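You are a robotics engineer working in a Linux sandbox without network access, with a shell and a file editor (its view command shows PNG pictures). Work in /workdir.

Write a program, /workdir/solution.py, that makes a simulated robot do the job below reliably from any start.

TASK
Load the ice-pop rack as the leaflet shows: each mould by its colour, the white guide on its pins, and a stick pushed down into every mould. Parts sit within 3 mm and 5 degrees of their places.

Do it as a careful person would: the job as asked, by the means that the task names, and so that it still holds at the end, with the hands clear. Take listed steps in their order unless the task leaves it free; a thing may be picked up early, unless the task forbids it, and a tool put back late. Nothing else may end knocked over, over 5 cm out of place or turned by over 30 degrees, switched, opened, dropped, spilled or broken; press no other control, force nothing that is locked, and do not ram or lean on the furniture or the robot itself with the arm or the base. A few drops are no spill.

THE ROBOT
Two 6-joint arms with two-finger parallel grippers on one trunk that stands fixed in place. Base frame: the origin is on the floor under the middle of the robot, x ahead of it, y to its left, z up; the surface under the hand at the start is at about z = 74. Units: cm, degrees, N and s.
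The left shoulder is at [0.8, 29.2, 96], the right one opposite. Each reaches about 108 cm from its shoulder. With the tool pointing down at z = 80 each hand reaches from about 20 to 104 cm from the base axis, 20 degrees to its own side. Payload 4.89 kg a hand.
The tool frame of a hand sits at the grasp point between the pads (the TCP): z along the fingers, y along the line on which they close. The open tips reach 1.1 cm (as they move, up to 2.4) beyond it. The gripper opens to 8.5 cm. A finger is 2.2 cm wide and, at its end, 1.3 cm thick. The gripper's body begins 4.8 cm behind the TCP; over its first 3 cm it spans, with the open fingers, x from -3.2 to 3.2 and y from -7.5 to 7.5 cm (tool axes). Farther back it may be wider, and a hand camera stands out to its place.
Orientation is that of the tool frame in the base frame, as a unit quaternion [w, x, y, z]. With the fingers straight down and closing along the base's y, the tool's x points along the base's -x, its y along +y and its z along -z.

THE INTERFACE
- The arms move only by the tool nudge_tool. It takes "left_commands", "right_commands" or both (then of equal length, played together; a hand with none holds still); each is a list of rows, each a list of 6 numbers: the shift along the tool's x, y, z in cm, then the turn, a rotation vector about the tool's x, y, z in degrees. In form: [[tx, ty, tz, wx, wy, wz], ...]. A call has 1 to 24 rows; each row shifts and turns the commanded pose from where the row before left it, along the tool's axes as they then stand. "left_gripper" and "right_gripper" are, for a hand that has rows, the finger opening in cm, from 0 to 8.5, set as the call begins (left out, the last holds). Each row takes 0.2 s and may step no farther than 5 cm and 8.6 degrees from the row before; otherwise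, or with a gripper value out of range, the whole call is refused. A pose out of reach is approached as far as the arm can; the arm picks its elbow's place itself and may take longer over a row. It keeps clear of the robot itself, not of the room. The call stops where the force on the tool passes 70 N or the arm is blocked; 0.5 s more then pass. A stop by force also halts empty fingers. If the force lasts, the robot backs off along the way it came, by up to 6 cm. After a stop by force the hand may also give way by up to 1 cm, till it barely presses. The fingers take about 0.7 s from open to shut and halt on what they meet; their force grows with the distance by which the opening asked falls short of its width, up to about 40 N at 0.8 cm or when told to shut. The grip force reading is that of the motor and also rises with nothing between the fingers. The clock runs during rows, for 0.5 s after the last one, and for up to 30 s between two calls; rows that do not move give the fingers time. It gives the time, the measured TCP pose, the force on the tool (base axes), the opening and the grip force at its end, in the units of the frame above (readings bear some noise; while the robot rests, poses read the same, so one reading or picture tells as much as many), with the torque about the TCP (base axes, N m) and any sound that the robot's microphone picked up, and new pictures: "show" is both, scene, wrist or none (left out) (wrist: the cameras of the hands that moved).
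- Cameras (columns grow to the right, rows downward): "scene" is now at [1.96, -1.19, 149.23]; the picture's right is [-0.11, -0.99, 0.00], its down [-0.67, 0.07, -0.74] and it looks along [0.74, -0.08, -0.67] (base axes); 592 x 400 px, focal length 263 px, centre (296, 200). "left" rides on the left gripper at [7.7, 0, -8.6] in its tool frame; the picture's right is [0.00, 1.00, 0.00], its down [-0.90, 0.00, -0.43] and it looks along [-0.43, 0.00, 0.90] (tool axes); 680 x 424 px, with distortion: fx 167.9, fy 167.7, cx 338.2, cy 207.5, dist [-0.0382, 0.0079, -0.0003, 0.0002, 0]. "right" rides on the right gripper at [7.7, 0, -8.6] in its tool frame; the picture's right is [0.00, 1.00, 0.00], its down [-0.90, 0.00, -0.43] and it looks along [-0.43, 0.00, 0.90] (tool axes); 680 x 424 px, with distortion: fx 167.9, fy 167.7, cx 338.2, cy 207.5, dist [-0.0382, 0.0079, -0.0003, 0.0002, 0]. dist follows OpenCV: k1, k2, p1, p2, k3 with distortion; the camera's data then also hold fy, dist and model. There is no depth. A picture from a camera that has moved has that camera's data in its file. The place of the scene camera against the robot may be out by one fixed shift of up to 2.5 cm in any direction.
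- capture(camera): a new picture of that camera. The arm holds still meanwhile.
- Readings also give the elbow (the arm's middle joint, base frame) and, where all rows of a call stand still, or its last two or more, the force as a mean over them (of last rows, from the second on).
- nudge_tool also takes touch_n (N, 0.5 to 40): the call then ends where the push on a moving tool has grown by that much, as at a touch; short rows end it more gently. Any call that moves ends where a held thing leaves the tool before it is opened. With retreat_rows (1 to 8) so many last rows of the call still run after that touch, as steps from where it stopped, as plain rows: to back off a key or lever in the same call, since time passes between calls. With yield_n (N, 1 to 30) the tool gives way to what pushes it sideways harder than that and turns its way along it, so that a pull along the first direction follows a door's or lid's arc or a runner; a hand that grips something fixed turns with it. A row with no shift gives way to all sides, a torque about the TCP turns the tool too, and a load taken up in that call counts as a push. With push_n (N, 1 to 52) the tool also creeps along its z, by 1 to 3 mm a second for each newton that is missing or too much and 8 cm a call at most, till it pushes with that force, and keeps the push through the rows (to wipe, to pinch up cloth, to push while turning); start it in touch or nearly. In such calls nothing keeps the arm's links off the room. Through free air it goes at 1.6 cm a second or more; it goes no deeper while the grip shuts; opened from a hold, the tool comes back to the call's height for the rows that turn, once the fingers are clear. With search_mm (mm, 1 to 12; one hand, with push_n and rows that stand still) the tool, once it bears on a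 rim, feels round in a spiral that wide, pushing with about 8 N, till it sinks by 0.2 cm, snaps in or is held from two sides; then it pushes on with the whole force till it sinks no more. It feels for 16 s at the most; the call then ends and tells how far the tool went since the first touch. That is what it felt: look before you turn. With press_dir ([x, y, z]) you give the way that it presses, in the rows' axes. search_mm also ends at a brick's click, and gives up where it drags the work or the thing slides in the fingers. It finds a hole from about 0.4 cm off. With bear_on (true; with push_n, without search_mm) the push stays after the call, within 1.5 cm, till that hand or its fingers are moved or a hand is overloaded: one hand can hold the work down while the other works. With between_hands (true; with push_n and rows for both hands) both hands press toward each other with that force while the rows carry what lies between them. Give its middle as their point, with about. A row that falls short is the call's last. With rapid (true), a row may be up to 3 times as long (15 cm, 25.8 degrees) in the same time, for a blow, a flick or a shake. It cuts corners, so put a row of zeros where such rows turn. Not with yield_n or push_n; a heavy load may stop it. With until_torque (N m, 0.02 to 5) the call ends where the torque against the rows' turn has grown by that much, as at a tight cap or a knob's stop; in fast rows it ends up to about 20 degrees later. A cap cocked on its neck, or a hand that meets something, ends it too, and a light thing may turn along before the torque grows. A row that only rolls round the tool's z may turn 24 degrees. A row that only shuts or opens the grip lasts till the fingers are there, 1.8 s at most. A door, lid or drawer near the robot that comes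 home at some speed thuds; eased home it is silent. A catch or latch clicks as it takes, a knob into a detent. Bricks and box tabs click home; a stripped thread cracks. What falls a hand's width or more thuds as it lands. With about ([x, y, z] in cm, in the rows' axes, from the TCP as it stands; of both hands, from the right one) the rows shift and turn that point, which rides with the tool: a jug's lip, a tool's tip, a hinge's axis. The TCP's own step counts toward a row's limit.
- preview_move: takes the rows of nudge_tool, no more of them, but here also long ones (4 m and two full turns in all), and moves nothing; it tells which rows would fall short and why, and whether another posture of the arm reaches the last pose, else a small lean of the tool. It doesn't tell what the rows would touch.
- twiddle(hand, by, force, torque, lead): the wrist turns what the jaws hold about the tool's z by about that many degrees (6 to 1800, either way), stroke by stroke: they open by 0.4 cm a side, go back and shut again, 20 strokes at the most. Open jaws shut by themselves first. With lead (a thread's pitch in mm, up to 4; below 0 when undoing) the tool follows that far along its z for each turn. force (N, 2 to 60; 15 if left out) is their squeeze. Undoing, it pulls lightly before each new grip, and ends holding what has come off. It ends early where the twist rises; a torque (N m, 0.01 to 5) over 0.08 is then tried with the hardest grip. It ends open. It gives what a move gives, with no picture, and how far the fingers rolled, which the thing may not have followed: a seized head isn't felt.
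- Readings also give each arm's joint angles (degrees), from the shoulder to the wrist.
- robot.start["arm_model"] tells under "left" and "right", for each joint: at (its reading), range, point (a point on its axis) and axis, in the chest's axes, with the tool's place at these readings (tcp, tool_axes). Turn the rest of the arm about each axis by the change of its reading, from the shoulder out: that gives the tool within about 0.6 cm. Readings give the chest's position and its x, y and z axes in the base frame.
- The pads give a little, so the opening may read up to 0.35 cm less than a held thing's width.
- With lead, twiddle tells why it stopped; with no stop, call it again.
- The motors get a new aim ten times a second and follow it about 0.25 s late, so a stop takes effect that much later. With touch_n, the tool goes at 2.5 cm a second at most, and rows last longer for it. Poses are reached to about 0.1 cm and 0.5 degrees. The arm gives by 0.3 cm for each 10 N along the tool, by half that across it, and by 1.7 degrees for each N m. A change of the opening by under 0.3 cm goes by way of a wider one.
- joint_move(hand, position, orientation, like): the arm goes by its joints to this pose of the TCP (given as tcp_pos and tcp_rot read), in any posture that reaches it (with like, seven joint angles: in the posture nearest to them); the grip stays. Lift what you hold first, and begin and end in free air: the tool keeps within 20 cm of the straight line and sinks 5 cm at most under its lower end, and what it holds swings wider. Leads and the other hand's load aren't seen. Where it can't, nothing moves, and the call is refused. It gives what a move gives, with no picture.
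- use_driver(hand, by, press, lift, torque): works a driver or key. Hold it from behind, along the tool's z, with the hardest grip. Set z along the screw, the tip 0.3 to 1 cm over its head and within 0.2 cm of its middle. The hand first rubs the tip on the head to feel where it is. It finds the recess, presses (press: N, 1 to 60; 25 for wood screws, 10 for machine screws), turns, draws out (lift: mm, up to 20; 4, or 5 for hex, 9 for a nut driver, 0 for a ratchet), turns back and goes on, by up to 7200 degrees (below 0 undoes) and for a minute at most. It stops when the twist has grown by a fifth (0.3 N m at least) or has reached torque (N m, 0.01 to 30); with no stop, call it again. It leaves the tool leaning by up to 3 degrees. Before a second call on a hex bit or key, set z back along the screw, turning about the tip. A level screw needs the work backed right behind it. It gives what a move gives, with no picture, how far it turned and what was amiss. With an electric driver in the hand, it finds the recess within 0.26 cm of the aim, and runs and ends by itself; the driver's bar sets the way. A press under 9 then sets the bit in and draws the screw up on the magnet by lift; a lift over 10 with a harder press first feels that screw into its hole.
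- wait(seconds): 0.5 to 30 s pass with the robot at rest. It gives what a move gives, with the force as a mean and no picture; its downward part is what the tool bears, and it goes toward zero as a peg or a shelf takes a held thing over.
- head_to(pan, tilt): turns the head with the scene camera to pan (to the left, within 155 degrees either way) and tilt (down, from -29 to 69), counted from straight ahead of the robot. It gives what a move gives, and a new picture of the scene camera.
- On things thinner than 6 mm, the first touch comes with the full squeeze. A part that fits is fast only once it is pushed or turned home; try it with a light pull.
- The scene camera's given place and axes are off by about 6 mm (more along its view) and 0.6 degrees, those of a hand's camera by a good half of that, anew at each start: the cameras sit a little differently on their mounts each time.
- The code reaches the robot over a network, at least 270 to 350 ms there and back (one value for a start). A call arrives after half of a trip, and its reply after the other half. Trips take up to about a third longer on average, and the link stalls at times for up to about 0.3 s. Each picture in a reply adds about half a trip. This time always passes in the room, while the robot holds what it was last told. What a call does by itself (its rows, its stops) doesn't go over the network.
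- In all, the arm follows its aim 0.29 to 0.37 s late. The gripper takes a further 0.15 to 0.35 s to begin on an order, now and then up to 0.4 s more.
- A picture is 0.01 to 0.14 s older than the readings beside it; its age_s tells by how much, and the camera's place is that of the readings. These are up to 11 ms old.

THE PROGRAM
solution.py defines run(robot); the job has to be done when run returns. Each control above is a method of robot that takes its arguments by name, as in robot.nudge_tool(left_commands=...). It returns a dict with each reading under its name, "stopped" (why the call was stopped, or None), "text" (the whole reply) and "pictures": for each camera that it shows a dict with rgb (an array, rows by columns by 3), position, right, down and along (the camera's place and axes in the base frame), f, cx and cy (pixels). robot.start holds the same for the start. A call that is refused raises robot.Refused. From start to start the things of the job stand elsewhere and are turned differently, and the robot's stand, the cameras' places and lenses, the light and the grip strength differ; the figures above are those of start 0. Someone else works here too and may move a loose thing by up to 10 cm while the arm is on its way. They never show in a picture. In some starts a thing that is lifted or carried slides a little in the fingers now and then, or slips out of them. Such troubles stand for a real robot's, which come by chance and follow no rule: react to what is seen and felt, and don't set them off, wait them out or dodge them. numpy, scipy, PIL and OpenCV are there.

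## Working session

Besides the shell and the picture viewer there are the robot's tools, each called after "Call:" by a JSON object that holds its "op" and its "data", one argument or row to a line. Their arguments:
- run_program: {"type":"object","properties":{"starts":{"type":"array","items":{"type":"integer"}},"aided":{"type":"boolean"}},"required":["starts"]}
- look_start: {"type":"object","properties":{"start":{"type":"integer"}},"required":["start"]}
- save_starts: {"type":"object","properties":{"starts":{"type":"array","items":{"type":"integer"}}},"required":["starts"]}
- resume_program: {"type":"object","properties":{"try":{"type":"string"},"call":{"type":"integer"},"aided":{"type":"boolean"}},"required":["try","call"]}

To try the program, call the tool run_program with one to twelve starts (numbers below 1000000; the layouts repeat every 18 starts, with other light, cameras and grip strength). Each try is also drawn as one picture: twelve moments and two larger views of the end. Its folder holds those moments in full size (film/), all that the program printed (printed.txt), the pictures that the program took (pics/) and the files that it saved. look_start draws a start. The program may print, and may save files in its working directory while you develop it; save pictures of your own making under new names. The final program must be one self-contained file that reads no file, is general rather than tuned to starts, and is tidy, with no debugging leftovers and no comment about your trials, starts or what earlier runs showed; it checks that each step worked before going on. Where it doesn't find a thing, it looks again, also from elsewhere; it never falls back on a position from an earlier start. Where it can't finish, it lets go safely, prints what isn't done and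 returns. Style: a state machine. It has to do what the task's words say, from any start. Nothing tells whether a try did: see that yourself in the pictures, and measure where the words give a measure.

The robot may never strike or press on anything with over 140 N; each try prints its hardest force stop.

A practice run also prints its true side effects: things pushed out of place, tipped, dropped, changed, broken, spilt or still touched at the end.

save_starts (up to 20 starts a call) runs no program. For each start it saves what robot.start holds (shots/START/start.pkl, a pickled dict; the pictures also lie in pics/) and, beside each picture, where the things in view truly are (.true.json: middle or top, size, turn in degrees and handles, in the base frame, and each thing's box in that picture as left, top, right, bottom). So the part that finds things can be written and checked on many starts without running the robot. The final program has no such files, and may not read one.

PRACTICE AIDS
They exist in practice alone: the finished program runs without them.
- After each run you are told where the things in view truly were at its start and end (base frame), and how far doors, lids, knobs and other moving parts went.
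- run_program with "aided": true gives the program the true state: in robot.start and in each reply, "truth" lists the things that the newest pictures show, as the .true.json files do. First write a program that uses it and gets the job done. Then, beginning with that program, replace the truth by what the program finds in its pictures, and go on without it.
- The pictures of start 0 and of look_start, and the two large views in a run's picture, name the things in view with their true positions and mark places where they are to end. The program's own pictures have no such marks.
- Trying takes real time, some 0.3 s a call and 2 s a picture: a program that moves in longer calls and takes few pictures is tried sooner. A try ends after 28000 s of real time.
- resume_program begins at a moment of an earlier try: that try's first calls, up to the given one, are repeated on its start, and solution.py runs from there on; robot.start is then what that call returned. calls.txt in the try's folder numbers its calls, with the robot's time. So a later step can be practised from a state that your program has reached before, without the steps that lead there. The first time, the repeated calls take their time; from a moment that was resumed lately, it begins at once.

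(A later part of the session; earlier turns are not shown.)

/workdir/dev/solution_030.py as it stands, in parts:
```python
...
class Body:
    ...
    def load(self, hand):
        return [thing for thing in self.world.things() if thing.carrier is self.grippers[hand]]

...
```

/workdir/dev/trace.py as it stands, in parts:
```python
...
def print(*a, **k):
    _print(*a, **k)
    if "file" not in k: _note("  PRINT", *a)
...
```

```bash
cd /workdir
cat > cams.py <<'PY'
import glob,json,sys,numpy as np
s,a,b=sys.argv[1],int(sys.argv[2]),int(sys.argv[3])
F=sorted([f for f in glob.glob(f'runs/{s}/pics/*.png') if 'scene' not in f],key=lambda f:int(f.split('/')[-1].split('_')[0]))
for f in F:
    i=int(f.split('/')[-1].split('_')[0])
    if a<=i<=b:
        j=json.load(open(f[:-4]+'.json')); print(i,f.split('_')[-1][0],*np.round(j['position']).astype(int),'/',*np.round(j['along'],1),end=' | ')
print()
PY
python3 cams.py 030_start157 150 225; echo; python3 cams.py 030_start154 290 400; echo; python3 cams.py 030_start158 22 130
```

```text
151 r 62 -23 100 / 0.4 -0.0 -0.9 | 157 r 62 -23 105 / 0.4 -0.0 -0.9 | 160 l 50 -4 105 / 0.4 0.1 -0.9 | 161 l 50 -4 98 / 0.4 0.1 -0.9 | 164 l 50 -4 92 / 0.4 0.1 -0.9 | 171 l 64 -6 105 / 0.4 0.0 -0.9 | 172 l 53 -15 105 / 0.4 -0.0 -0.9 | 173 l 47 1 105 / 0.4 -0.0 -0.9 | 174 l 58 10 105 / 0.4 -0.0 -0.9 | 177 r 75 -22 104 / 0.4 0.0 -0.9 | 178 r 68 -32 104 / 0.4 0.0 -0.9 | 179 r 61 -22 104 / 0.4 -0.0 -0.9 | 180 r 68 -12 104 / 0.4 -0.0 -0.9 | 181 r 76 -29 106 / 0.4 -0.0 -0.9 | 182 r 66 -29 106 / 0.4 -0.0 -0.9 | 184 r 65 -15 106 / 0.4 0.0 -0.9 | 185 r 75 -15 106 / 0.4 0.0 -0.9 | 188 l 56 24 113 / 0.4 0.0 -0.9 | 189 l 78 24 113 / 0.4 -0.0 -0.9 | 191 r 56 -16 112 / 0.4 -0.0 -0.9 | 192 r 78 -16 113 / 0.4 -0.0 -0.9 | 193 r 64 -28 109 / 0.4 -0.0 -0.9 |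 194 r 79 -28 105 / 0.7 -0.0 -0.7 | 195 r 63 4 108 / 0.4 0.0 -0.9 | 196 r 79 4 105 / 0.7 -0.0 -0.7 | 199 l 64 10 109 / 0.4 -0.0 -0.9 | 200 l 79 10 106 / 0.7 0.0 -0.7 | 201 l 64 38 108 / 0.4 -0.0 -0.9 | 202 l 79 38 106 / 0.7 0.0 -0.7 | 203 l 85 48 100 / 0.7 -0.0 -0.8 | 205 l 77 38 108 / 0.4 -0.0 -0.9 | 206 l 70 48 108 / 0.4 0.0 -0.9 | 207 l 77 58 108 / 0.4 0.0 -0.9 | 208 l 84 42 102 / 0.4 -0.0 -0.9 | 209 l 73 43 110 / 0.4 -0.0 -0.9 | 210 l 73 57 110 / 0.4 0.0 -0.9 | 211 l 84 57 102 / 0.4 0.0 -0.9 | 212 l 75 19 104 / 0.6 0.0 -0.8 | 214 l 75 19 97 / 0.6 0.0 -0.8 | 217 l 75 19 91 / 0.6 0.0 -0.8 | 221 l 53 -28 104 / 0.6 -0.1 -0.8 | 223 l 53 -28 98 / 0.6 -0.1 -0.8 | 

293 r 77 -25 111 / 0.4 0.0 -0.9 | 294 r 85 -46 110 / 0.5 -0.2 -0.8 | 295 r 85 -46 99 / 0.5 -0.2 -0.8 | 298 r 85 -46 94 / 0.5 -0.2 -0.8 | 303 r 69 -21 110 / 0.6 -0.0 -0.8 | 305 r 76 -19 106 / 0.6 -0.0 -0.8 | 312 r 76 -19 110 / 0.6 -0.0 -0.8 | 313 r 82 -45 111 / 0.4 -0.2 -0.9 | 314 r 82 -44 101 / 0.4 -0.2 -0.9 | 318 r 82 -44 95 / 0.4 -0.2 -0.9 | 322 r 71 -34 111 / 0.4 -0.0 -0.9 | 324 r 70 -36 107 / 0.4 -0.0 -0.9 | 331 r 70 -36 111 / 0.4 -0.0 -0.9 | 332 r 81 -52 109 / 0.6 -0.2 -0.8 | 334 r 81 -52 98 / 0.6 -0.2 -0.8 | 337 r 82 -52 93 / 0.6 -0.2 -0.8 | 341 r 68 -34 109 / 0.6 -0.0 -0.8 | 343 r 68 -30 105 / 0.7 -0.0 -0.8 | 350 r 68 -30 109 / 0.7 -0.0 -0.8 | 352 r 75 -53 108 / 0.7 -0.3 -0.7 | 353 r 75 -54 97 / 0.7 -0.3 -0.7 | 356 r 75 -53 92 / 0.7 -0.3 -0.7 | 360 r 67 -21 108 / 0.7 -0.0 -0.7 | 362 r 67 -25 105 / 0.7 -0.0 -0.7 | 370 r 67 -25 108 / 0.7 -0.0 -0.7 | 371 r 79 -55 106 / 0.8 -0.3 -0.6 | 372 r 79 -55 96 / 0.8 -0.3 -0.6 | 375 r 79 -55 90 / 0.8 -0.3 -0.6 | 379 r 70 -33 106 / 0.8 -0.1 -0.6 | 382 r 82 -39 104 / 0.7 -0.0 -0.8 | 383 r 77 -48 105 / 0.4 0.0 -0.9 | 384 r 71 -32 105 / 0.4 0.0 -0.9 | 385 r 82 -23 105 / 0.4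 -0.0 -0.9 | 386 r 86 -42 100 / 0.6 -0.0 -0.8 | 388 r 79 -52 100 / 0.7 0.0 -0.8 | 389 r 72 -42 100 / 0.7 0.0 -0.8 | 390 r 79 -32 99 / 0.7 0.0 -0.8 | 391 r 85 -51 100 / 0.8 0.0 -0.6 | 392 r 85 -51 105 / 0.4 0.0 -0.9 | 393 r 85 -32 105 / 0.4 -0.0 -0.9 | 394 r 85 -33 100 / 0.8 0.0 -0.6 | 395 r 85 -24 97 / 0.8 0.0 -0.6 | 397 r 88 -34 100 / 0.7 0.0 -0.8 | 398 r 80 -24 106 / 0.4 -0.0 -0.9 | 399 r 78 -14 97 / 0.8 -0.0 -0.6 | 400 r 89 -24 106 / 0.8 0.0 -0.6 | 

23 l 79 13 104 / 0.6 -0.1 -0.8 | 25 l 79 13 97 / 0.6 -0.0 -0.8 | 29 l 79 13 91 / 0.6 -0.0 -0.8 | 35 l 73 -9 104 / 0.6 -0.0 -0.8 | 37 l 73 -8 98 / 0.6 -0.1 -0.8 | 55 l 73 -8 103 / 0.6 -0.1 -0.8 | 56 l 73 -8 104 / 0.6 -0.0 -0.8 | 58 l 73 -8 98 / 0.6 -0.0 -0.8 | 74 l 73 -8 103 / 0.6 -0.1 -0.8 | 75 l 73 -8 104 / 0.6 -0.0 -0.8 | 78 l 73 -8 98 / 0.6 -0.0 -0.8 | 85 l 73 -8 103 / 0.6 -0.0 -0.8 | 86 l 73 -8 104 / 0.6 -0.0 -0.8 | 89 l 73 -8 98 / 0.6 -0.0 -0.8 | 95 l 73 -8 103 / 0.6 -0.0 -0.8 | 96 l 73 -8 104 / 0.6 -0.0 -0.8 | 98 l 73 -8 98 / 0.6 -0.0 -0.8 | 106 l 73 -8 104 / 0.6 -0.0 -0.8 | 108 l 73 -8 98 / 0.6 -0.0 -0.8 | 115 l 69 0 104 / 0.6 -0.0 -0.8 | 117 l 69 0 92 / 0.6 -0.0 -0.8 | 124 l 69 0 104 / 0.6 -0.0 -0.8 | 127 r 70 0 105 / 0.5 -0.0 -0.9 | 128 r 69 0 97 / 0.5 -0.0 -0.9 | 
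```

Call:
{"op": "save_starts", "data": {
  "starts": [154,157,158]
}}

```text
shots/154: start.pkl, pics/000_scene.true.json, pics/000_right.true.json, pics/000_left.true.json
shots/157: start.pkl, pics/000_scene.true.json, pics/000_right.true.json, pics/000_left.true.json
shots/158: start.pkl, pics/000_scene.true.json, pics/000_right.true.json, pics/000_left.true.json
```

```bash
cd /workdir; ls; ls tries 2>/dev/null | tail -20; cat pp.py; cat cams.py; cat plain.py
```

```text
build.sh
cams.py
cases.pkl
dev
dev.py
drops.py
ed1.py
ends.py
ev.py
explore1.py
fake.py
fallen_mould0.pkl
fallen_mould1.pkl
fallen_stick0.pkl
fallen_stick1.pkl
jumps.py
lay.py
load.py
lt.py
mkresume.py
pics
plain.py
pp.py
rl.py
runs
sh.py
shots
slides.py
solution.py
src
start0
stick_axes.pkl
sub.py
t1.py
t10.py
t11.py
t12.py
t13.py
t14.py
t15.py
t16.py
t17.py
t18.py
t19.py
t2.py
t20.py
t21.py
t22.py
t23.py
t24.py
t25.py
t26.py
t27.py
t3.py
t30.py
t31.py
t32.py
t33.py
t34.py
t35.py
t36.py
t37.py
t38.py
t39.py
t4.py
t40.py
t41.py
t42.py
t43.py
t44.py
t45.py
t46.py
t47.py
t5.py
t50.py
t51.py
t52.py
t53.py
t54.py
t55.py
t56.py
t57.py
t6.py
t60.py
t61.py
t62.py
t7.py
t8.py
t9.py
tidy1.py
tplan.py
tplan2.py
tr.sh
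up.py
verify.py
xlib.py
import sys,glob,json,cv2,numpy as np
from PIL import Image
run=sys.argv[1]; ids=[int(a) for a in sys.argv[3:]]; z=float(sys.argv[2])
ims=[]
for i in ids:
    f=[f for f in glob.glob(f'runs/{run}/pics/{i:03d}_*.png') if 'scene' not in f][0]
    im=np.array(Image.open(f).convert('RGB'))[40:340,170:510].copy()
    im=cv2.resize(im,None,fx=z,fy=z,interpolation=cv2.INTER_CUBIC)
    cv2.putText(im,f.split('/')[-1][:-4],(4,16),0,.55,(0,255,0),2); ims.append(im)
    j=json.load(open(f[:-4]+'.json')); print(i,np.round(j['position'],1),np.round(j['along'],2),np.round(j['right'],2))
c=max(1,int(1400//ims[0].shape[1]))
while len(ims)%c: ims.append(ims[0]*0)
Image.fromarray(np.vstack([np.hstack(ims[k:k+c]) for k in range(0,len(ims),c)])).save('/tmp/a.png')
import glob,json,sys,numpy as np
s,a,b=sys.argv[1],int(sys.argv[2]),int(sys.argv[3])
F=sorted([f for f in glob.glob(f'runs/{s}/pics/*.png') if 'scene' not in f],key=lambda f:int(f.split('/')[-1].split('_')[0]))
for f in F:
    i=int(f.split('/')[-1].split('_')[0])
    if a<=i<=b:
        j=json.load(open(f[:-4]+'.json')); print(i,f.split('_')[-1][0],*np.round(j['position']).astype(int),'/',*np.round(j['along'],1),end=' | ')
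print()
# offline access to runs of the plain build (pictures + json only)
exec(open('/workdir/rl.py').read())
class Plain:
    def __init__(s,run):
        s.path='runs/'+run; s.start=pickle.load(open(f"shots/{run.split('start')[1]}/start.pkl",'rb'))
        s.F={int(f.split('/')[-1][:3]):f for f in sorted(glob.glob(s.path+'/pics/*.png')) if 'scene' not in f and '/000_' not in f}
        s.cams={h:Camera(s.start['pictures'][h]) for h in HANDS}; s.arms={h:Arm(h,s.start) for h in HANDS}
        s.mount={h:tool_of(s.start,h).inverse()@View(s.start['pictures'][h],s.cams[h],tool_of(s.start,h),8.5).nominal for h in HANDS}
    def view(s,i,opening=8.5):
        f=s.F[i]; h='left' if 'left' in f else 'right'; p=json.load(open(f[:-4]+'.json')); p['rgb']=np.array(Image.open(f).convert('RGB'))
        eye=Pose(p['position'],Rotation.from_matrix(np.array([p['right'],p['down'],p['along']]).T).as_matrix())
        return View(p,s.cams[h],eye@s.mount[h].inverse(),opening)
    def survey(s,last):
        vs=[s.view(i) for i in s.F if i<=last]; w=World(); w.find_missing(vs[:4]); w.calibrate(vs,list(s.cams.values())); w.find_missing(vs)
        w.read_colours(vs); w.table=Table(vs,w.things()); return w
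def load_all(w,guide=True):
    for m in w.moulds: m.put(w.seats(m,w.rack)[0].pose,w.rack)
    if guide: w.guide.put(w.seats(w.guide,w.rack)[0].pose,w.rack)
```

```bash
cd /workdir; for s in 154 157 158; do echo == $s; cat runs/030_start$s/printed.txt | cut -c1-200; done; python3 cams.py 030_start157 150 220
```

```text
== 154
The stick left the fingers.
No way was found to move the stick.
The stick wasn't found again.
No way was found to move the stick.
The stick wasn't found again.
No way was found to move the stick.
Not in the rack: 1 x stick.
== 157
The hibiscus mould left the fingers.
The hibiscus mould wasn't found again.
No way was found to move the hibiscus mould.
The hibiscus mould wasn't found again.
No way was found to move the hibiscus mould.
The hibiscus mould wasn't found again.
No way was found to move the hibiscus mould.
Not in the rack: 1 x hibiscus mould, 1 x guide, 8 x stick.
== 158
The mamey mould stopped 0.8 cm above its place.
The mamey mould stopped 0.7 cm above its place.
The mamey mould stopped 5.7 cm above its place.
The mamey mould stopped 5.9 cm above its place.
The mamey mould stopped 5.4 cm above its place.
The mamey mould stopped 5.4 cm above its place.
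The mamey mould didn't go into its place.
The mamey mould stopped 5.3 cm above its place.
The mamey mould stopped 5.3 cm above its place.
The mamey mould stopped 5.4 cm above its place.
The mamey mould stopped 5.4 cm above its place.
The mamey mould stopped 5.4 cm above its place.
The mamey mould stopped 5.4 cm above its place.
The mamey mould didn't go into its place.
The mamey mould stopped 5.4 cm above its place.
The mamey mould stopped 5.3 cm above its place.
The mamey mould stopped 5.4 cm above its place.
The mamey mould stopped 5.4 cm above its place.
The mamey mould stopped 5.3 cm above its place.
The mamey mould stopped 5.3 cm above its place.
The mamey mould didn't go into its place.
The rack isn't where it was.
The guide wasn't gripped.
The stick left the fingers.
The rack is loaded.
151 r 62 -23 100 / 0.4 -0.0 -0.9 | 157 r 62 -23 105 / 0.4 -0.0 -0.9 | 160 l 50 -4 105 / 0.4 0.1 -0.9 | 161 l 50 -4 98 / 0.4 0.1 -0.9 | 164 l 50 -4 92 / 0.4 0.1 -0.9 | 171 l 64 -6 105 / 0.4 0.0 -0.9 | 172 l 53 -15 105 / 0.4 -0.0 -0.9 | 173 l 47 1 105 / 0.4 -0.0 -0.9 | 174 l 58 10 105 / 0.4 -0.0 -0.9 | 177 r 75 -22 104 / 0.4 0.0 -0.9 | 178 r 68 -32 104 / 0.4 0.0 -0.9 | 179 r 61 -22 104 / 0.4 -0.0 -0.9 | 180 r 68 -12 104 / 0.4 -0.0 -0.9 | 181 r 76 -29 106 / 0.4 -0.0 -0.9 | 182 r 66 -29 106 / 0.4 -0.0 -0.9 | 184 r 65 -15 106 / 0.4 0.0 -0.9 | 185 r 75 -15 106 / 0.4 0.0 -0.9 | 188 l 56 24 113 / 0.4 0.0 -0.9 | 189 l 78 24 113 / 0.4 -0.0 -0.9 | 191 r 56 -16 112 / 0.4 -0.0 -0.9 | 192 r 78 -16 113 / 0.4 -0.0 -0.9 | 193 r 64 -28 109 / 0.4 -0.0 -0.9 | 194 r 79 -28 105 / 0.7 -0.0 -0.7 | 195 r 63 4 108 / 0.4 0.0 -0.9 | 196 r 79 4 105 / 0.7 -0.0 -0.7 | 199 l 64 10 109 / 0.4 -0.0 -0.9 | 200 l 79 10 106 / 0.7 0.0 -0.7 | 201 l 64 38 108 / 0.4 -0.0 -0.9 | 202 l 79 38 106 / 0.7 0.0 -0.7 | 203 l 85 48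 100 / 0.7 -0.0 -0.8 | 205 l 77 38 108 / 0.4 -0.0 -0.9 | 206 l 70 48 108 / 0.4 0.0 -0.9 | 207 l 77 58 108 / 0.4 0.0 -0.9 | 208 l 84 42 102 / 0.4 -0.0 -0.9 | 209 l 73 43 110 / 0.4 -0.0 -0.9 | 210 l 73 57 110 / 0.4 0.0 -0.9 | 211 l 84 57 102 / 0.4 0.0 -0.9 | 212 l 75 19 104 / 0.6 0.0 -0.8 | 214 l 75 19 97 / 0.6 0.0 -0.8 | 217 l 75 19 91 / 0.6 0.0 -0.8 | 
```

```bash
cd /workdir; cat src/60_job*; wc -l src/*
```

```text
# ------------------------------------------------------------------------------- the job

OVERVIEWS = [(hand, Pose((x, y, 104), tool_axes(0, 0))) for hand, y in (("left", 20), ("right", -20)) for x in (64, 86)]
SIDE_VIEWS = [(hand, Pose((x, y, 100), tool_axes(0, tilt)))
              for hand, y in (("right", -32), ("right", 0), ("left", 6), ("left", 34))
              for x, tilt in ((72, 0), (90, 20))]
ROUND_ABOUT = (70, 0, -70)
TRIAL_OFFSETS = [(0, 0), (0, 0), (0.3, 0), (-0.3, 0), (0, 0.25), (0, -0.25)]
MOST_SETBACKS = 30
GUARD = 8.0               # N that end a descent through what should be free air
GIVE = 0.015              # cm that the arm gives for each N across the tool


class State(Enum):
    SURVEY = "survey"
    CHOOSE = "choose"
    APPROACH = "approach"
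    GRASP = "grasp"
    DRAG = "drag"
    CARRY = "carry"
    INSERT = "insert"
    RELEASE = "release"
    TURN_BACK = "turn_back"
    LET_GO = "let_go"
    SEARCH = "search"
    INSPECT = "inspect"
    LEAVE = "leave"
    DONE = "done"


class Job:
    """The state machine: each state is a method that returns the next state."""

    def __init__(self, robot):
        self.world = World()
        self.body = Body(robot, self.world)
        self.rig, self.planner = self.body.rig, self.body.planner
        self.transfer = None
        self.source = None        # the tool's pose over where the thing in the hand was taken from
        self.setbacks = 0
        self.sought = set()

    def run(self):
        state = State.SURVEY
        while state is not State.DONE:
            state = getattr(self, state.value)()

    def setback(self, trouble, state):
        print(trouble)
        self.setbacks += 1
        return state if self.setbacks < MOST_SETBACKS else State.LEAVE

    def elsewhere(self, stations):
        """The stations, moved aside once there were setbacks, so that no look is the same as before."""
        aside = turn_z(100 * self.setbacks) @ (4, 0, 0) * (self.setbacks > 0)
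        return [(hand, pose.shifted(aside)) for hand, pose in stations]

    # ---- shorthands for the transfer in hand

    @property
    def thing(self):
        return self.transfer.thing

    @property
    def hand(self):
        return self.transfer.grasp.hand

    @property
    def how(self):
        return HANDLING[self.thing.kind]

    def loaded(self):
        return self.transfer is not None and bool(self.body.load(self.hand))

    def holding(self):
        return self.rig.grips(self.hand, self.transfer.grasp.width)

    def withdraw(self, up=UP, **options):
        return self.rig.rise(self.hand, self.transfer.grasp.carry, up, **options)

    def foot_height(self):
        return (self.rig.pose(self.hand) @ self.thing.local).p[2] - TABLE_Z

    def in_place(self, tool, slack, least=0.5):
        """Whether the newest picture shows the thing where that pose of the tool grips it; else draw back."""
        thing, grasp = self.thing, self.transfer.grasp
        there = self.world.track(thing, self.body.view(self.hand), least)
        if there is not False and math.dist(grasp.on(thing.pose).p, tool.p) < slack:
            return True
        self.withdraw(grasp.way(thing.pose))
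        if there is False:
            self.world.forget(thing.root)
        return False

    def missed(self):
        """Draw back from a thing that couldn't be taken; it is sought anew, with what it stands in."""
        thing = self.thing
        self.withdraw(self.transfer.grasp.way(thing.pose))
        self.planner.blame(self.transfer)
        self.world.forget(thing.root if thing.root is not thing and len(self.planner.blamed[thing]) % 2 else thing)
        return self.setback(f"The {thing.name} wasn't gripped.", State.CHOOSE)

    def lost(self):
        self.thing.put(self.rig.pose(self.hand) @ self.thing.local)
        self.world.forget(self.thing)
        self.withdraw()
        return self.setback(f"The {self.thing.name} left the fingers.", State.CHOOSE)

    # ---- the states

    def survey(self):
        """Find all parts, the cameras' mounts, the colours and the free parts of the table."""
        world, body = self.world, self.body
        views = body.views_from(self.elsewhere(OVERVIEWS))
        if not world.find_missing(views):
            views += body.views_from(self.elsewhere(SIDE_VIEWS))
            world.find_missing(views)
        world.table = Table(views, world.things())
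        if world.rack.pose is not None:
            views += body.views_of(world.rack.pose(TOP["rack"] * UP), ["right"], ROUND_ABOUT)
        for thing in (world.guide, world.holder):
            views += body.views_of(thing.pose.p, ["right"], distance=28) if thing.pose else []
        if world.moulds:
            middle = np.mean([mould.pose(TOP["mould"] * UP) for mould in world.moulds], 0)
            views += body.views_of(middle, ["left"], ROUND_ABOUT, distance=21)
        world.calibrate(views, list(body.cameras.values()))
        if not world.find_missing(views):
            self.setbacks += MOST_SETBACKS // 4
            return self.setback("Not all parts were found.", State.SURVEY)
        world.read_colours(views)
        world.table = Table(views, world.things())
        return State.CHOOSE

    def choose(self):
        """Plan the next transfer, in the leaflet's order."""
        steps = self.world.steps_left()
        if self.world.missing.keys() - self.sought:
            return State.SEARCH
        if self.world.rack.pose is None:
            return State.LEAVE
        if self.loaded():
            return State.CARRY
        if not steps:
            return State.INSPECT
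        self.transfer = self.planner.plan(steps)
        if self.transfer:
            return State.APPROACH
        for thing in steps[0]:
            self.world.forget(thing.root)
        self.sought.clear()
        self.setbacks += MOST_SETBACKS // 3
        return self.setback(f"No way was found to move the {steps[0][0].name}.", State.CHOOSE)

    def approach(self):
        """Bring the open hand over the thing and down, looking each time whether it is still there."""
        thing, grasp = self.thing, self.transfer.grasp
        planned = thing.pose
        if not self.body.travel(self.hand, grasp.over(planned), grasp.opening, look=True):
            self.planner.blame(self.transfer)
            return self.setback(f"The hand didn't get to the {thing.name}.", State.CHOOSE)
        if self.in_place(grasp.on(planned), 1.0):
            tool = grasp.on(thing.pose).shifted(self.how.look * grasp.way(thing.pose))
            if not self.rig.move(self.hand, tool, step=2.0, rest=2, touch=GUARD, look=True):
                return self.missed()
            if self.in_place(grasp.on(planned), 1.0):
                return State.GRASP
        return self.setback(f"The {thing.name} isn't where it was.", State.CHOOSE)

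    def grasp(self):
        """Close on the thing and lift it."""
        thing, grasp, hand = self.thing, self.transfer.grasp, self.hand
        tool, up, origin = grasp.on(thing.pose), grasp.way(thing.pose), (thing.local, thing.carrier)
        if not self.reach(tool, up):
            return self.missed()
        if not grasp.width:
            return State.DRAG
        if not self.in_place(tool, 0.5, least=0.3):
            return self.setback(f"The {thing.name} isn't where it was.", State.CHOOSE)
        miss = self.rig.pose(hand).inverse()(tool.p)
        self.rig.set_fingers(hand, 0.0)
        if self.holding():
            thing.local, thing.carrier = grasp.tool.inverse().shifted(miss * [1, 0, 1]), self.body.grippers[hand]
            if self.lift(tool.p[2] + LIFT_OFF, up) and self.step_aside() and self.lift(grasp.carry, up):
                self.source = self.rig.aim[hand]
                return State.CARRY
            if not self.holding():
                return self.lost()
            self.rig.move(hand, tool, step=1.0, touch=4.0)
            thing.local, thing.carrier = origin
        self.rig.set_fingers(hand, grasp.opening)
        return self.missed()

    def reach(self, tool, up):
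        """Bring the open fingers round the thing; round one that lies, on till they touch what it lies on."""
        hand, depths = self.hand, np.linspace(0, self.how.look - 1.0, 11)
        self.rig.move(hand, tool.shifted(depths[-1] * up))
        free = self.rig.sink(hand, depths[1:], 4.0, up)
        if not self.transfer.grasp.low:
            return free and self.rig.move(hand, tool, rest=2, look=True)
        if free:
            self.rig.sink(hand, np.arange(0.1, 1.25, 0.1), 2.0, up)
        return (self.rig.pose(hand).p - tool.p) @ up < 0.4

    def lift(self, height, up):
        """Lift the thing; False where it stays behind or something else comes along with it."""
        self.rig.rise(self.hand, height, up, rest=5)
        return self.holding() and -self.rig.force(self.hand)[2] < self.how.weight + 1.2

    def step_aside(self):
        aside = self.transfer.grasp.aside
        return not any(aside) or self.rig.move(self.hand, self.rig.aim[self.hand].shifted(aside), step=0.5, touch=4.0)

    def drag(self):
        """Press on the thing with the shut fingers and draw it along; then it is sought anew."""
        thing, goal = self.thing, self.transfer.goal
        pressing = self.rig.aim[self.hand].raised(-0.15)
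        self.rig.move(self.hand, pressing, rest=2)
        self.rig.move(self.hand, pressing.shifted(goal.pose.p - thing.pose.p), step=0.5, touch=GUARD)
        self.withdraw()
        self.planner.blame(self.transfer)
        thing.put(between(thing.pose, goal.pose, 0.5))
        self.world.forget(thing)
        return self.setback(f"The {thing.name} had to be dragged.", State.CHOOSE)

    def carry(self):
        """Bring the thing near its goal and measure both; once more where it had moved in the fingers."""
        for _ in range(3):
            arrived = self.body.travel(self.hand, self.planner.lookout(self.transfer), look=True)
            if not self.holding():
                return self.lost()
            if not arrived:
                return self.setback(f"The {self.thing.name} didn't get to its goal.", State.TURN_BACK)
            foot, trouble = self.thing.local.p, self.take_sight()
            if trouble or math.dist(foot, self.thing.local.p) < 0.8:
                return trouble or State.INSERT
        return State.INSERT

    def take_sight(self):
        """Measure the thing in the fingers and what it goes into; gives the next state where that has gone.

        With a low grasp the camera looks at a slant, which tells only that the target is still there.
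        """
        view, grasp, target = self.body.view(self.hand), self.transfer.grasp, self.transfer.goal.carrier
        if self.thing.kind != "stick":
            self.world.track_held(self.thing, view, grasp)
        elif target is self.world.rack:
            self.world.track_tip(self.thing, view, grasp)
        if target and self.world.track(target, view, refit=not grasp.low) is False:
            self.withdraw()
            self.world.forget(target)
            return self.setback(f"The {target.name} isn't where it was.", State.CHOOSE)
        return None

    def insert(self):
        """Lower the thing till it stands at its goal; where it meets something sooner, draw back and try anew."""
        thing, hand, transfer = self.thing, self.hand, self.transfer
        hover, thin = transfer.entry + self.how.hover, thing.kind == "stick"
        self.rig.move(hand, transfer.tool_for(self.how.carry), step=3.0)
        free = self.rig.move(hand, transfer.tool_for(hover), step=2.0, rest=2, touch=GUARD, look=True)
        if not self.holding():
            return self.lost()
        if not free:
            self.withdraw()
            return self.setback(f"Something is in the way of the {thing.name}.", State.TURN_BACK)
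        trouble = None if thin else self.take_sight()
        if trouble:
            return trouble
        self.rig.move(hand, transfer.tool_for(hover - 0.4, TRIAL_OFFSETS[transfer.tries]), rest=2)
        self.lower()
        if not self.holding():
            return self.lost()
        height = self.foot_height()
        if height < transfer.seat + (2.2 if thin else 0.5):
            return State.RELEASE
        print(f"The {thing.name} stopped {height - transfer.seat:.1f} cm above its place.")
        if thin and 0.6 < abs(height - transfer.entry + 0.3) < 2.3:
            thing.local = thing.local @ Pose((transfer.entry - height) * UP)
        self.withdraw()
        transfer.tries += 1
        if transfer.tries < len(TRIAL_OFFSETS):
            return State.CARRY
        return self.setback(f"The {thing.name} didn't go into its place.", State.TURN_BACK)

    def lower(self):
        """Down till the thing bears on something, slowly where it enters and where it arrives."""
        seat, entry = self.transfer.seat, self.transfer.entry
        heights = [self.foot_height()]
        while heights[-1] > seat - 0.5:
            slow = entry - 1.2 < heights[-1] < entry + 1.0 or heights[-1] < seat + 1.1
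            heights.append(heights[-1] - (0.15 if slow else 0.45))
        unloaded = self.rig.force(self.hand)
        for _ in range(6):
            depths = self.foot_height() - np.array(heights)
            self.rig.sink(self.hand, depths[depths > 0.05], self.how.touch)
            if not self.holding() or self.press(unloaded) or self.foot_height() < seat - 0.9:
                return

    def press(self, unloaded):
        """A few small steps down that give way to sideways pushes; True where the thing bears."""
        push = np.zeros(3)
        for _ in range(4):
            self.rig.move(self.hand, self.rig.aim[self.hand].shifted(GIVE * push * [1, 1, 0] - 0.15 * UP), rest=3)
            push = self.rig.force(self.hand) - unloaded
            if push[2] > min(max(self.how.touch, 1.5 * math.hypot(*push[:2])), 3 * self.how.touch):
                return True
        return False

    def release(self):
        """Let go, draw back and see whether the thing stands where it should.

        A thing that wasn't felt to be home counts as loose, and so is put in once more.
        """
        thing, goal = self.thing, self.transfer.goal
        home = self.foot_height() < self.transfer.seat - self.transfer.short + 0.5
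        self.rig.set_fingers(self.hand, self.transfer.grasp.opening)
        thing.put(goal.pose, goal.carrier if home else None)
        self.withdraw(rest=2, look=True)
        if self.transfer.ends_lying or self.world.stands(thing, self.body.view(self.hand)) is False:
            self.world.forget(thing)
            return self.setback(f"The {thing.name} doesn't stand where it was let go.", State.CHOOSE)
        return State.CHOOSE if home else self.setback(f"The {thing.name} may not be home.", State.CHOOSE)

    def turn_back(self):
        """Choose a place to set the thing down, so that it can be taken another way."""
        self.planner.blame(self.transfer)
        back = self.planner.way_back(self.transfer) if self.transfer.goal.carrier is self.world.rack else None
        self.transfer = back or self.transfer
        return State.CARRY if back else State.LET_GO

    def let_go(self):
        """Take the thing back to where it came from, lower it till it bears and open the fingers."""
        self.body.travel(self.hand, self.source)
        self.rig.sink(self.hand, np.arange(0.4, self.foot_height() + 0.8, 0.4), self.how.touch)
        self.rig.set_fingers(self.hand, self.transfer.grasp.opening)
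        return self.lost()

    def search(self):
        """Look for a thing that has been moved or lost: round where it was, then all over the table."""
        world, body = self.world, self.body
        wanted = [thing for thing in world.missing if thing not in self.sought]
        thing = min(wanted, key=lambda thing: thing.kind == "stick")
        middle = world.missing[thing].p * [1, 1, 0] + (TABLE_Z + 4) * UP
        if (self.look_for(thing, body.views_round(middle, 13, 27, 30 * self.setbacks), middle, (20, 20))
                or self.look_for(thing, body.views_from(self.elsewhere(OVERVIEWS + SIDE_VIEWS)))):
            del world.missing[thing]
            return State.CHOOSE
        self.sought.add(thing)
        return self.setback(f"The {thing.name} wasn't found again.", State.CHOOSE)

    def look_for(self, thing, views, middle=WORK_MIDDLE, radius=WORK_RADIUS):
        """Seek the thing upright in the views; else guess how it has fallen, and check that from closer by."""
        if not views or self.world.find(thing, views, middle, radius):
            return bool(views)
        pose, close = self.world.guess(thing, views, middle, radius) if thing.kind in HANDLING else None, []
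        for bearing in (45, 0) if pose else ():
            centre = pose(SIZE[thing.kind][2] / 2 * UP)
            close += self.body.views_round(centre, 10, 21, bearing)
            pose = self.world.guess(thing, close or views, centre, (8, 8))
            if self.world.accept(thing, pose, close or views):
                return True
        return thing.kind == "stick" and self.world.find_in_slot(thing, views, least=0.1)

    def inspect(self):
        """See that every stick stands in its slot; one that doesn't show from two sides is sought."""
        unseen = self.world.sticks
        for bearing in (0, 45):
            views = self.body.views_round(self.world.rack.pose(GUIDE_SEAT * UP), 14, 22, bearing)
            unseen = [stick for stick in self.world.sticks_not_seen(views) if stick in unseen] if views else []
            if not unseen:
                return State.LEAVE
        self.world.forget(unseen[0])
        self.setbacks += MOST_SETBACKS // 6
        return self.setback("A stick doesn't show in its slot.", State.CHOOSE)

    def leave(self):
        """Take the hands away and tell what isn't done."""
        if self.loaded():
            return State.LET_GO
        for hand in HANDS:
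            self.body.park(hand)
        left = ", ".join(f"{count} x {name}" for name, count in self.world.parts_left().items())
        print(f"Not in the rack: {left}." if left else "The rack is loaded.")
        return State.DONE


def run(robot):
    Job(robot).run()
   207 src/10_geometry.py
    93 src/20_arm.py
    97 src/30_view.py
   288 src/32_edges.py
    47 src/34_table.py
   145 src/35_fallen.py
    27 src/35_sticks.py
   285 src/36_world.py
   504 src/40_plan.py
    94 src/50_rig.py
    57 src/52_body.py
   389 src/60_job.py
  2233 total
```

```bash
cd /workdir; ls runs/030_start157; python3 pp.py 030_start157 1.0 160 161 164 171 172 173 174 212; cp /tmp/a.png /tmp/a157.png; sed -n 155,175p runs/030_start157/calls.txt | cut -c1-260
```

```text
calls.txt
film
film.png
pics
printed.txt
solution.py
160 [ 50.1  -4.3 105.3] [ 0.42  0.08 -0.9 ] [-0.18  0.98 -0.  ]
161 [50.1 -4.  98.2] [ 0.43  0.07 -0.9 ] [-0.17  0.98 -0.  ]
164 [50.1 -4.1 92.2] [ 0.43  0.07 -0.9 ] [-0.17  0.98 -0.  ]
171 [ 64.   -6.  104.8] [ 0.44  0.   -0.9 ] [-0.  1.  0.]
172 [ 53.  -15.2 104.9] [ 0.43 -0.   -0.9 ] [ 0.  1. -0.]
173 [ 46.7   0.9 105.1] [ 0.43 -0.   -0.9 ] [0. 1. 0.]
174 [ 57.7   9.8 104.7] [ 0.44 -0.   -0.9 ] [-0.01  1.   -0.  ]
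212 [ 74.8  18.9 104.1] [ 0.58  0.04 -0.81] [-0.08  1.   -0.  ]
155 524.8 s nudge_tool
156 527.5 s nudge_tool
157 530.0 s nudge_tool
158 533.2 s nudge_tool
159 535.6 s nudge_tool
160 541.0 s nudge_tool
161 544.6 s nudge_tool
162 547.1 s nudge_tool
163 550.3 s nudge_tool
164 552.8 s nudge_tool
165 585.0 s nudge_tool
166 587.4 s nudge_tool
167 589.7 s nudge_tool
168 591.9 s nudge_tool
169 606.0 s nudge_tool
170 608.3 s nudge_tool
171 610.7 s nudge_tool
172 613.0 s nudge_tool
173 641.2 s nudge_tool
174 645.7 s nudge_tool
175 647.0 s nudge_tool
```

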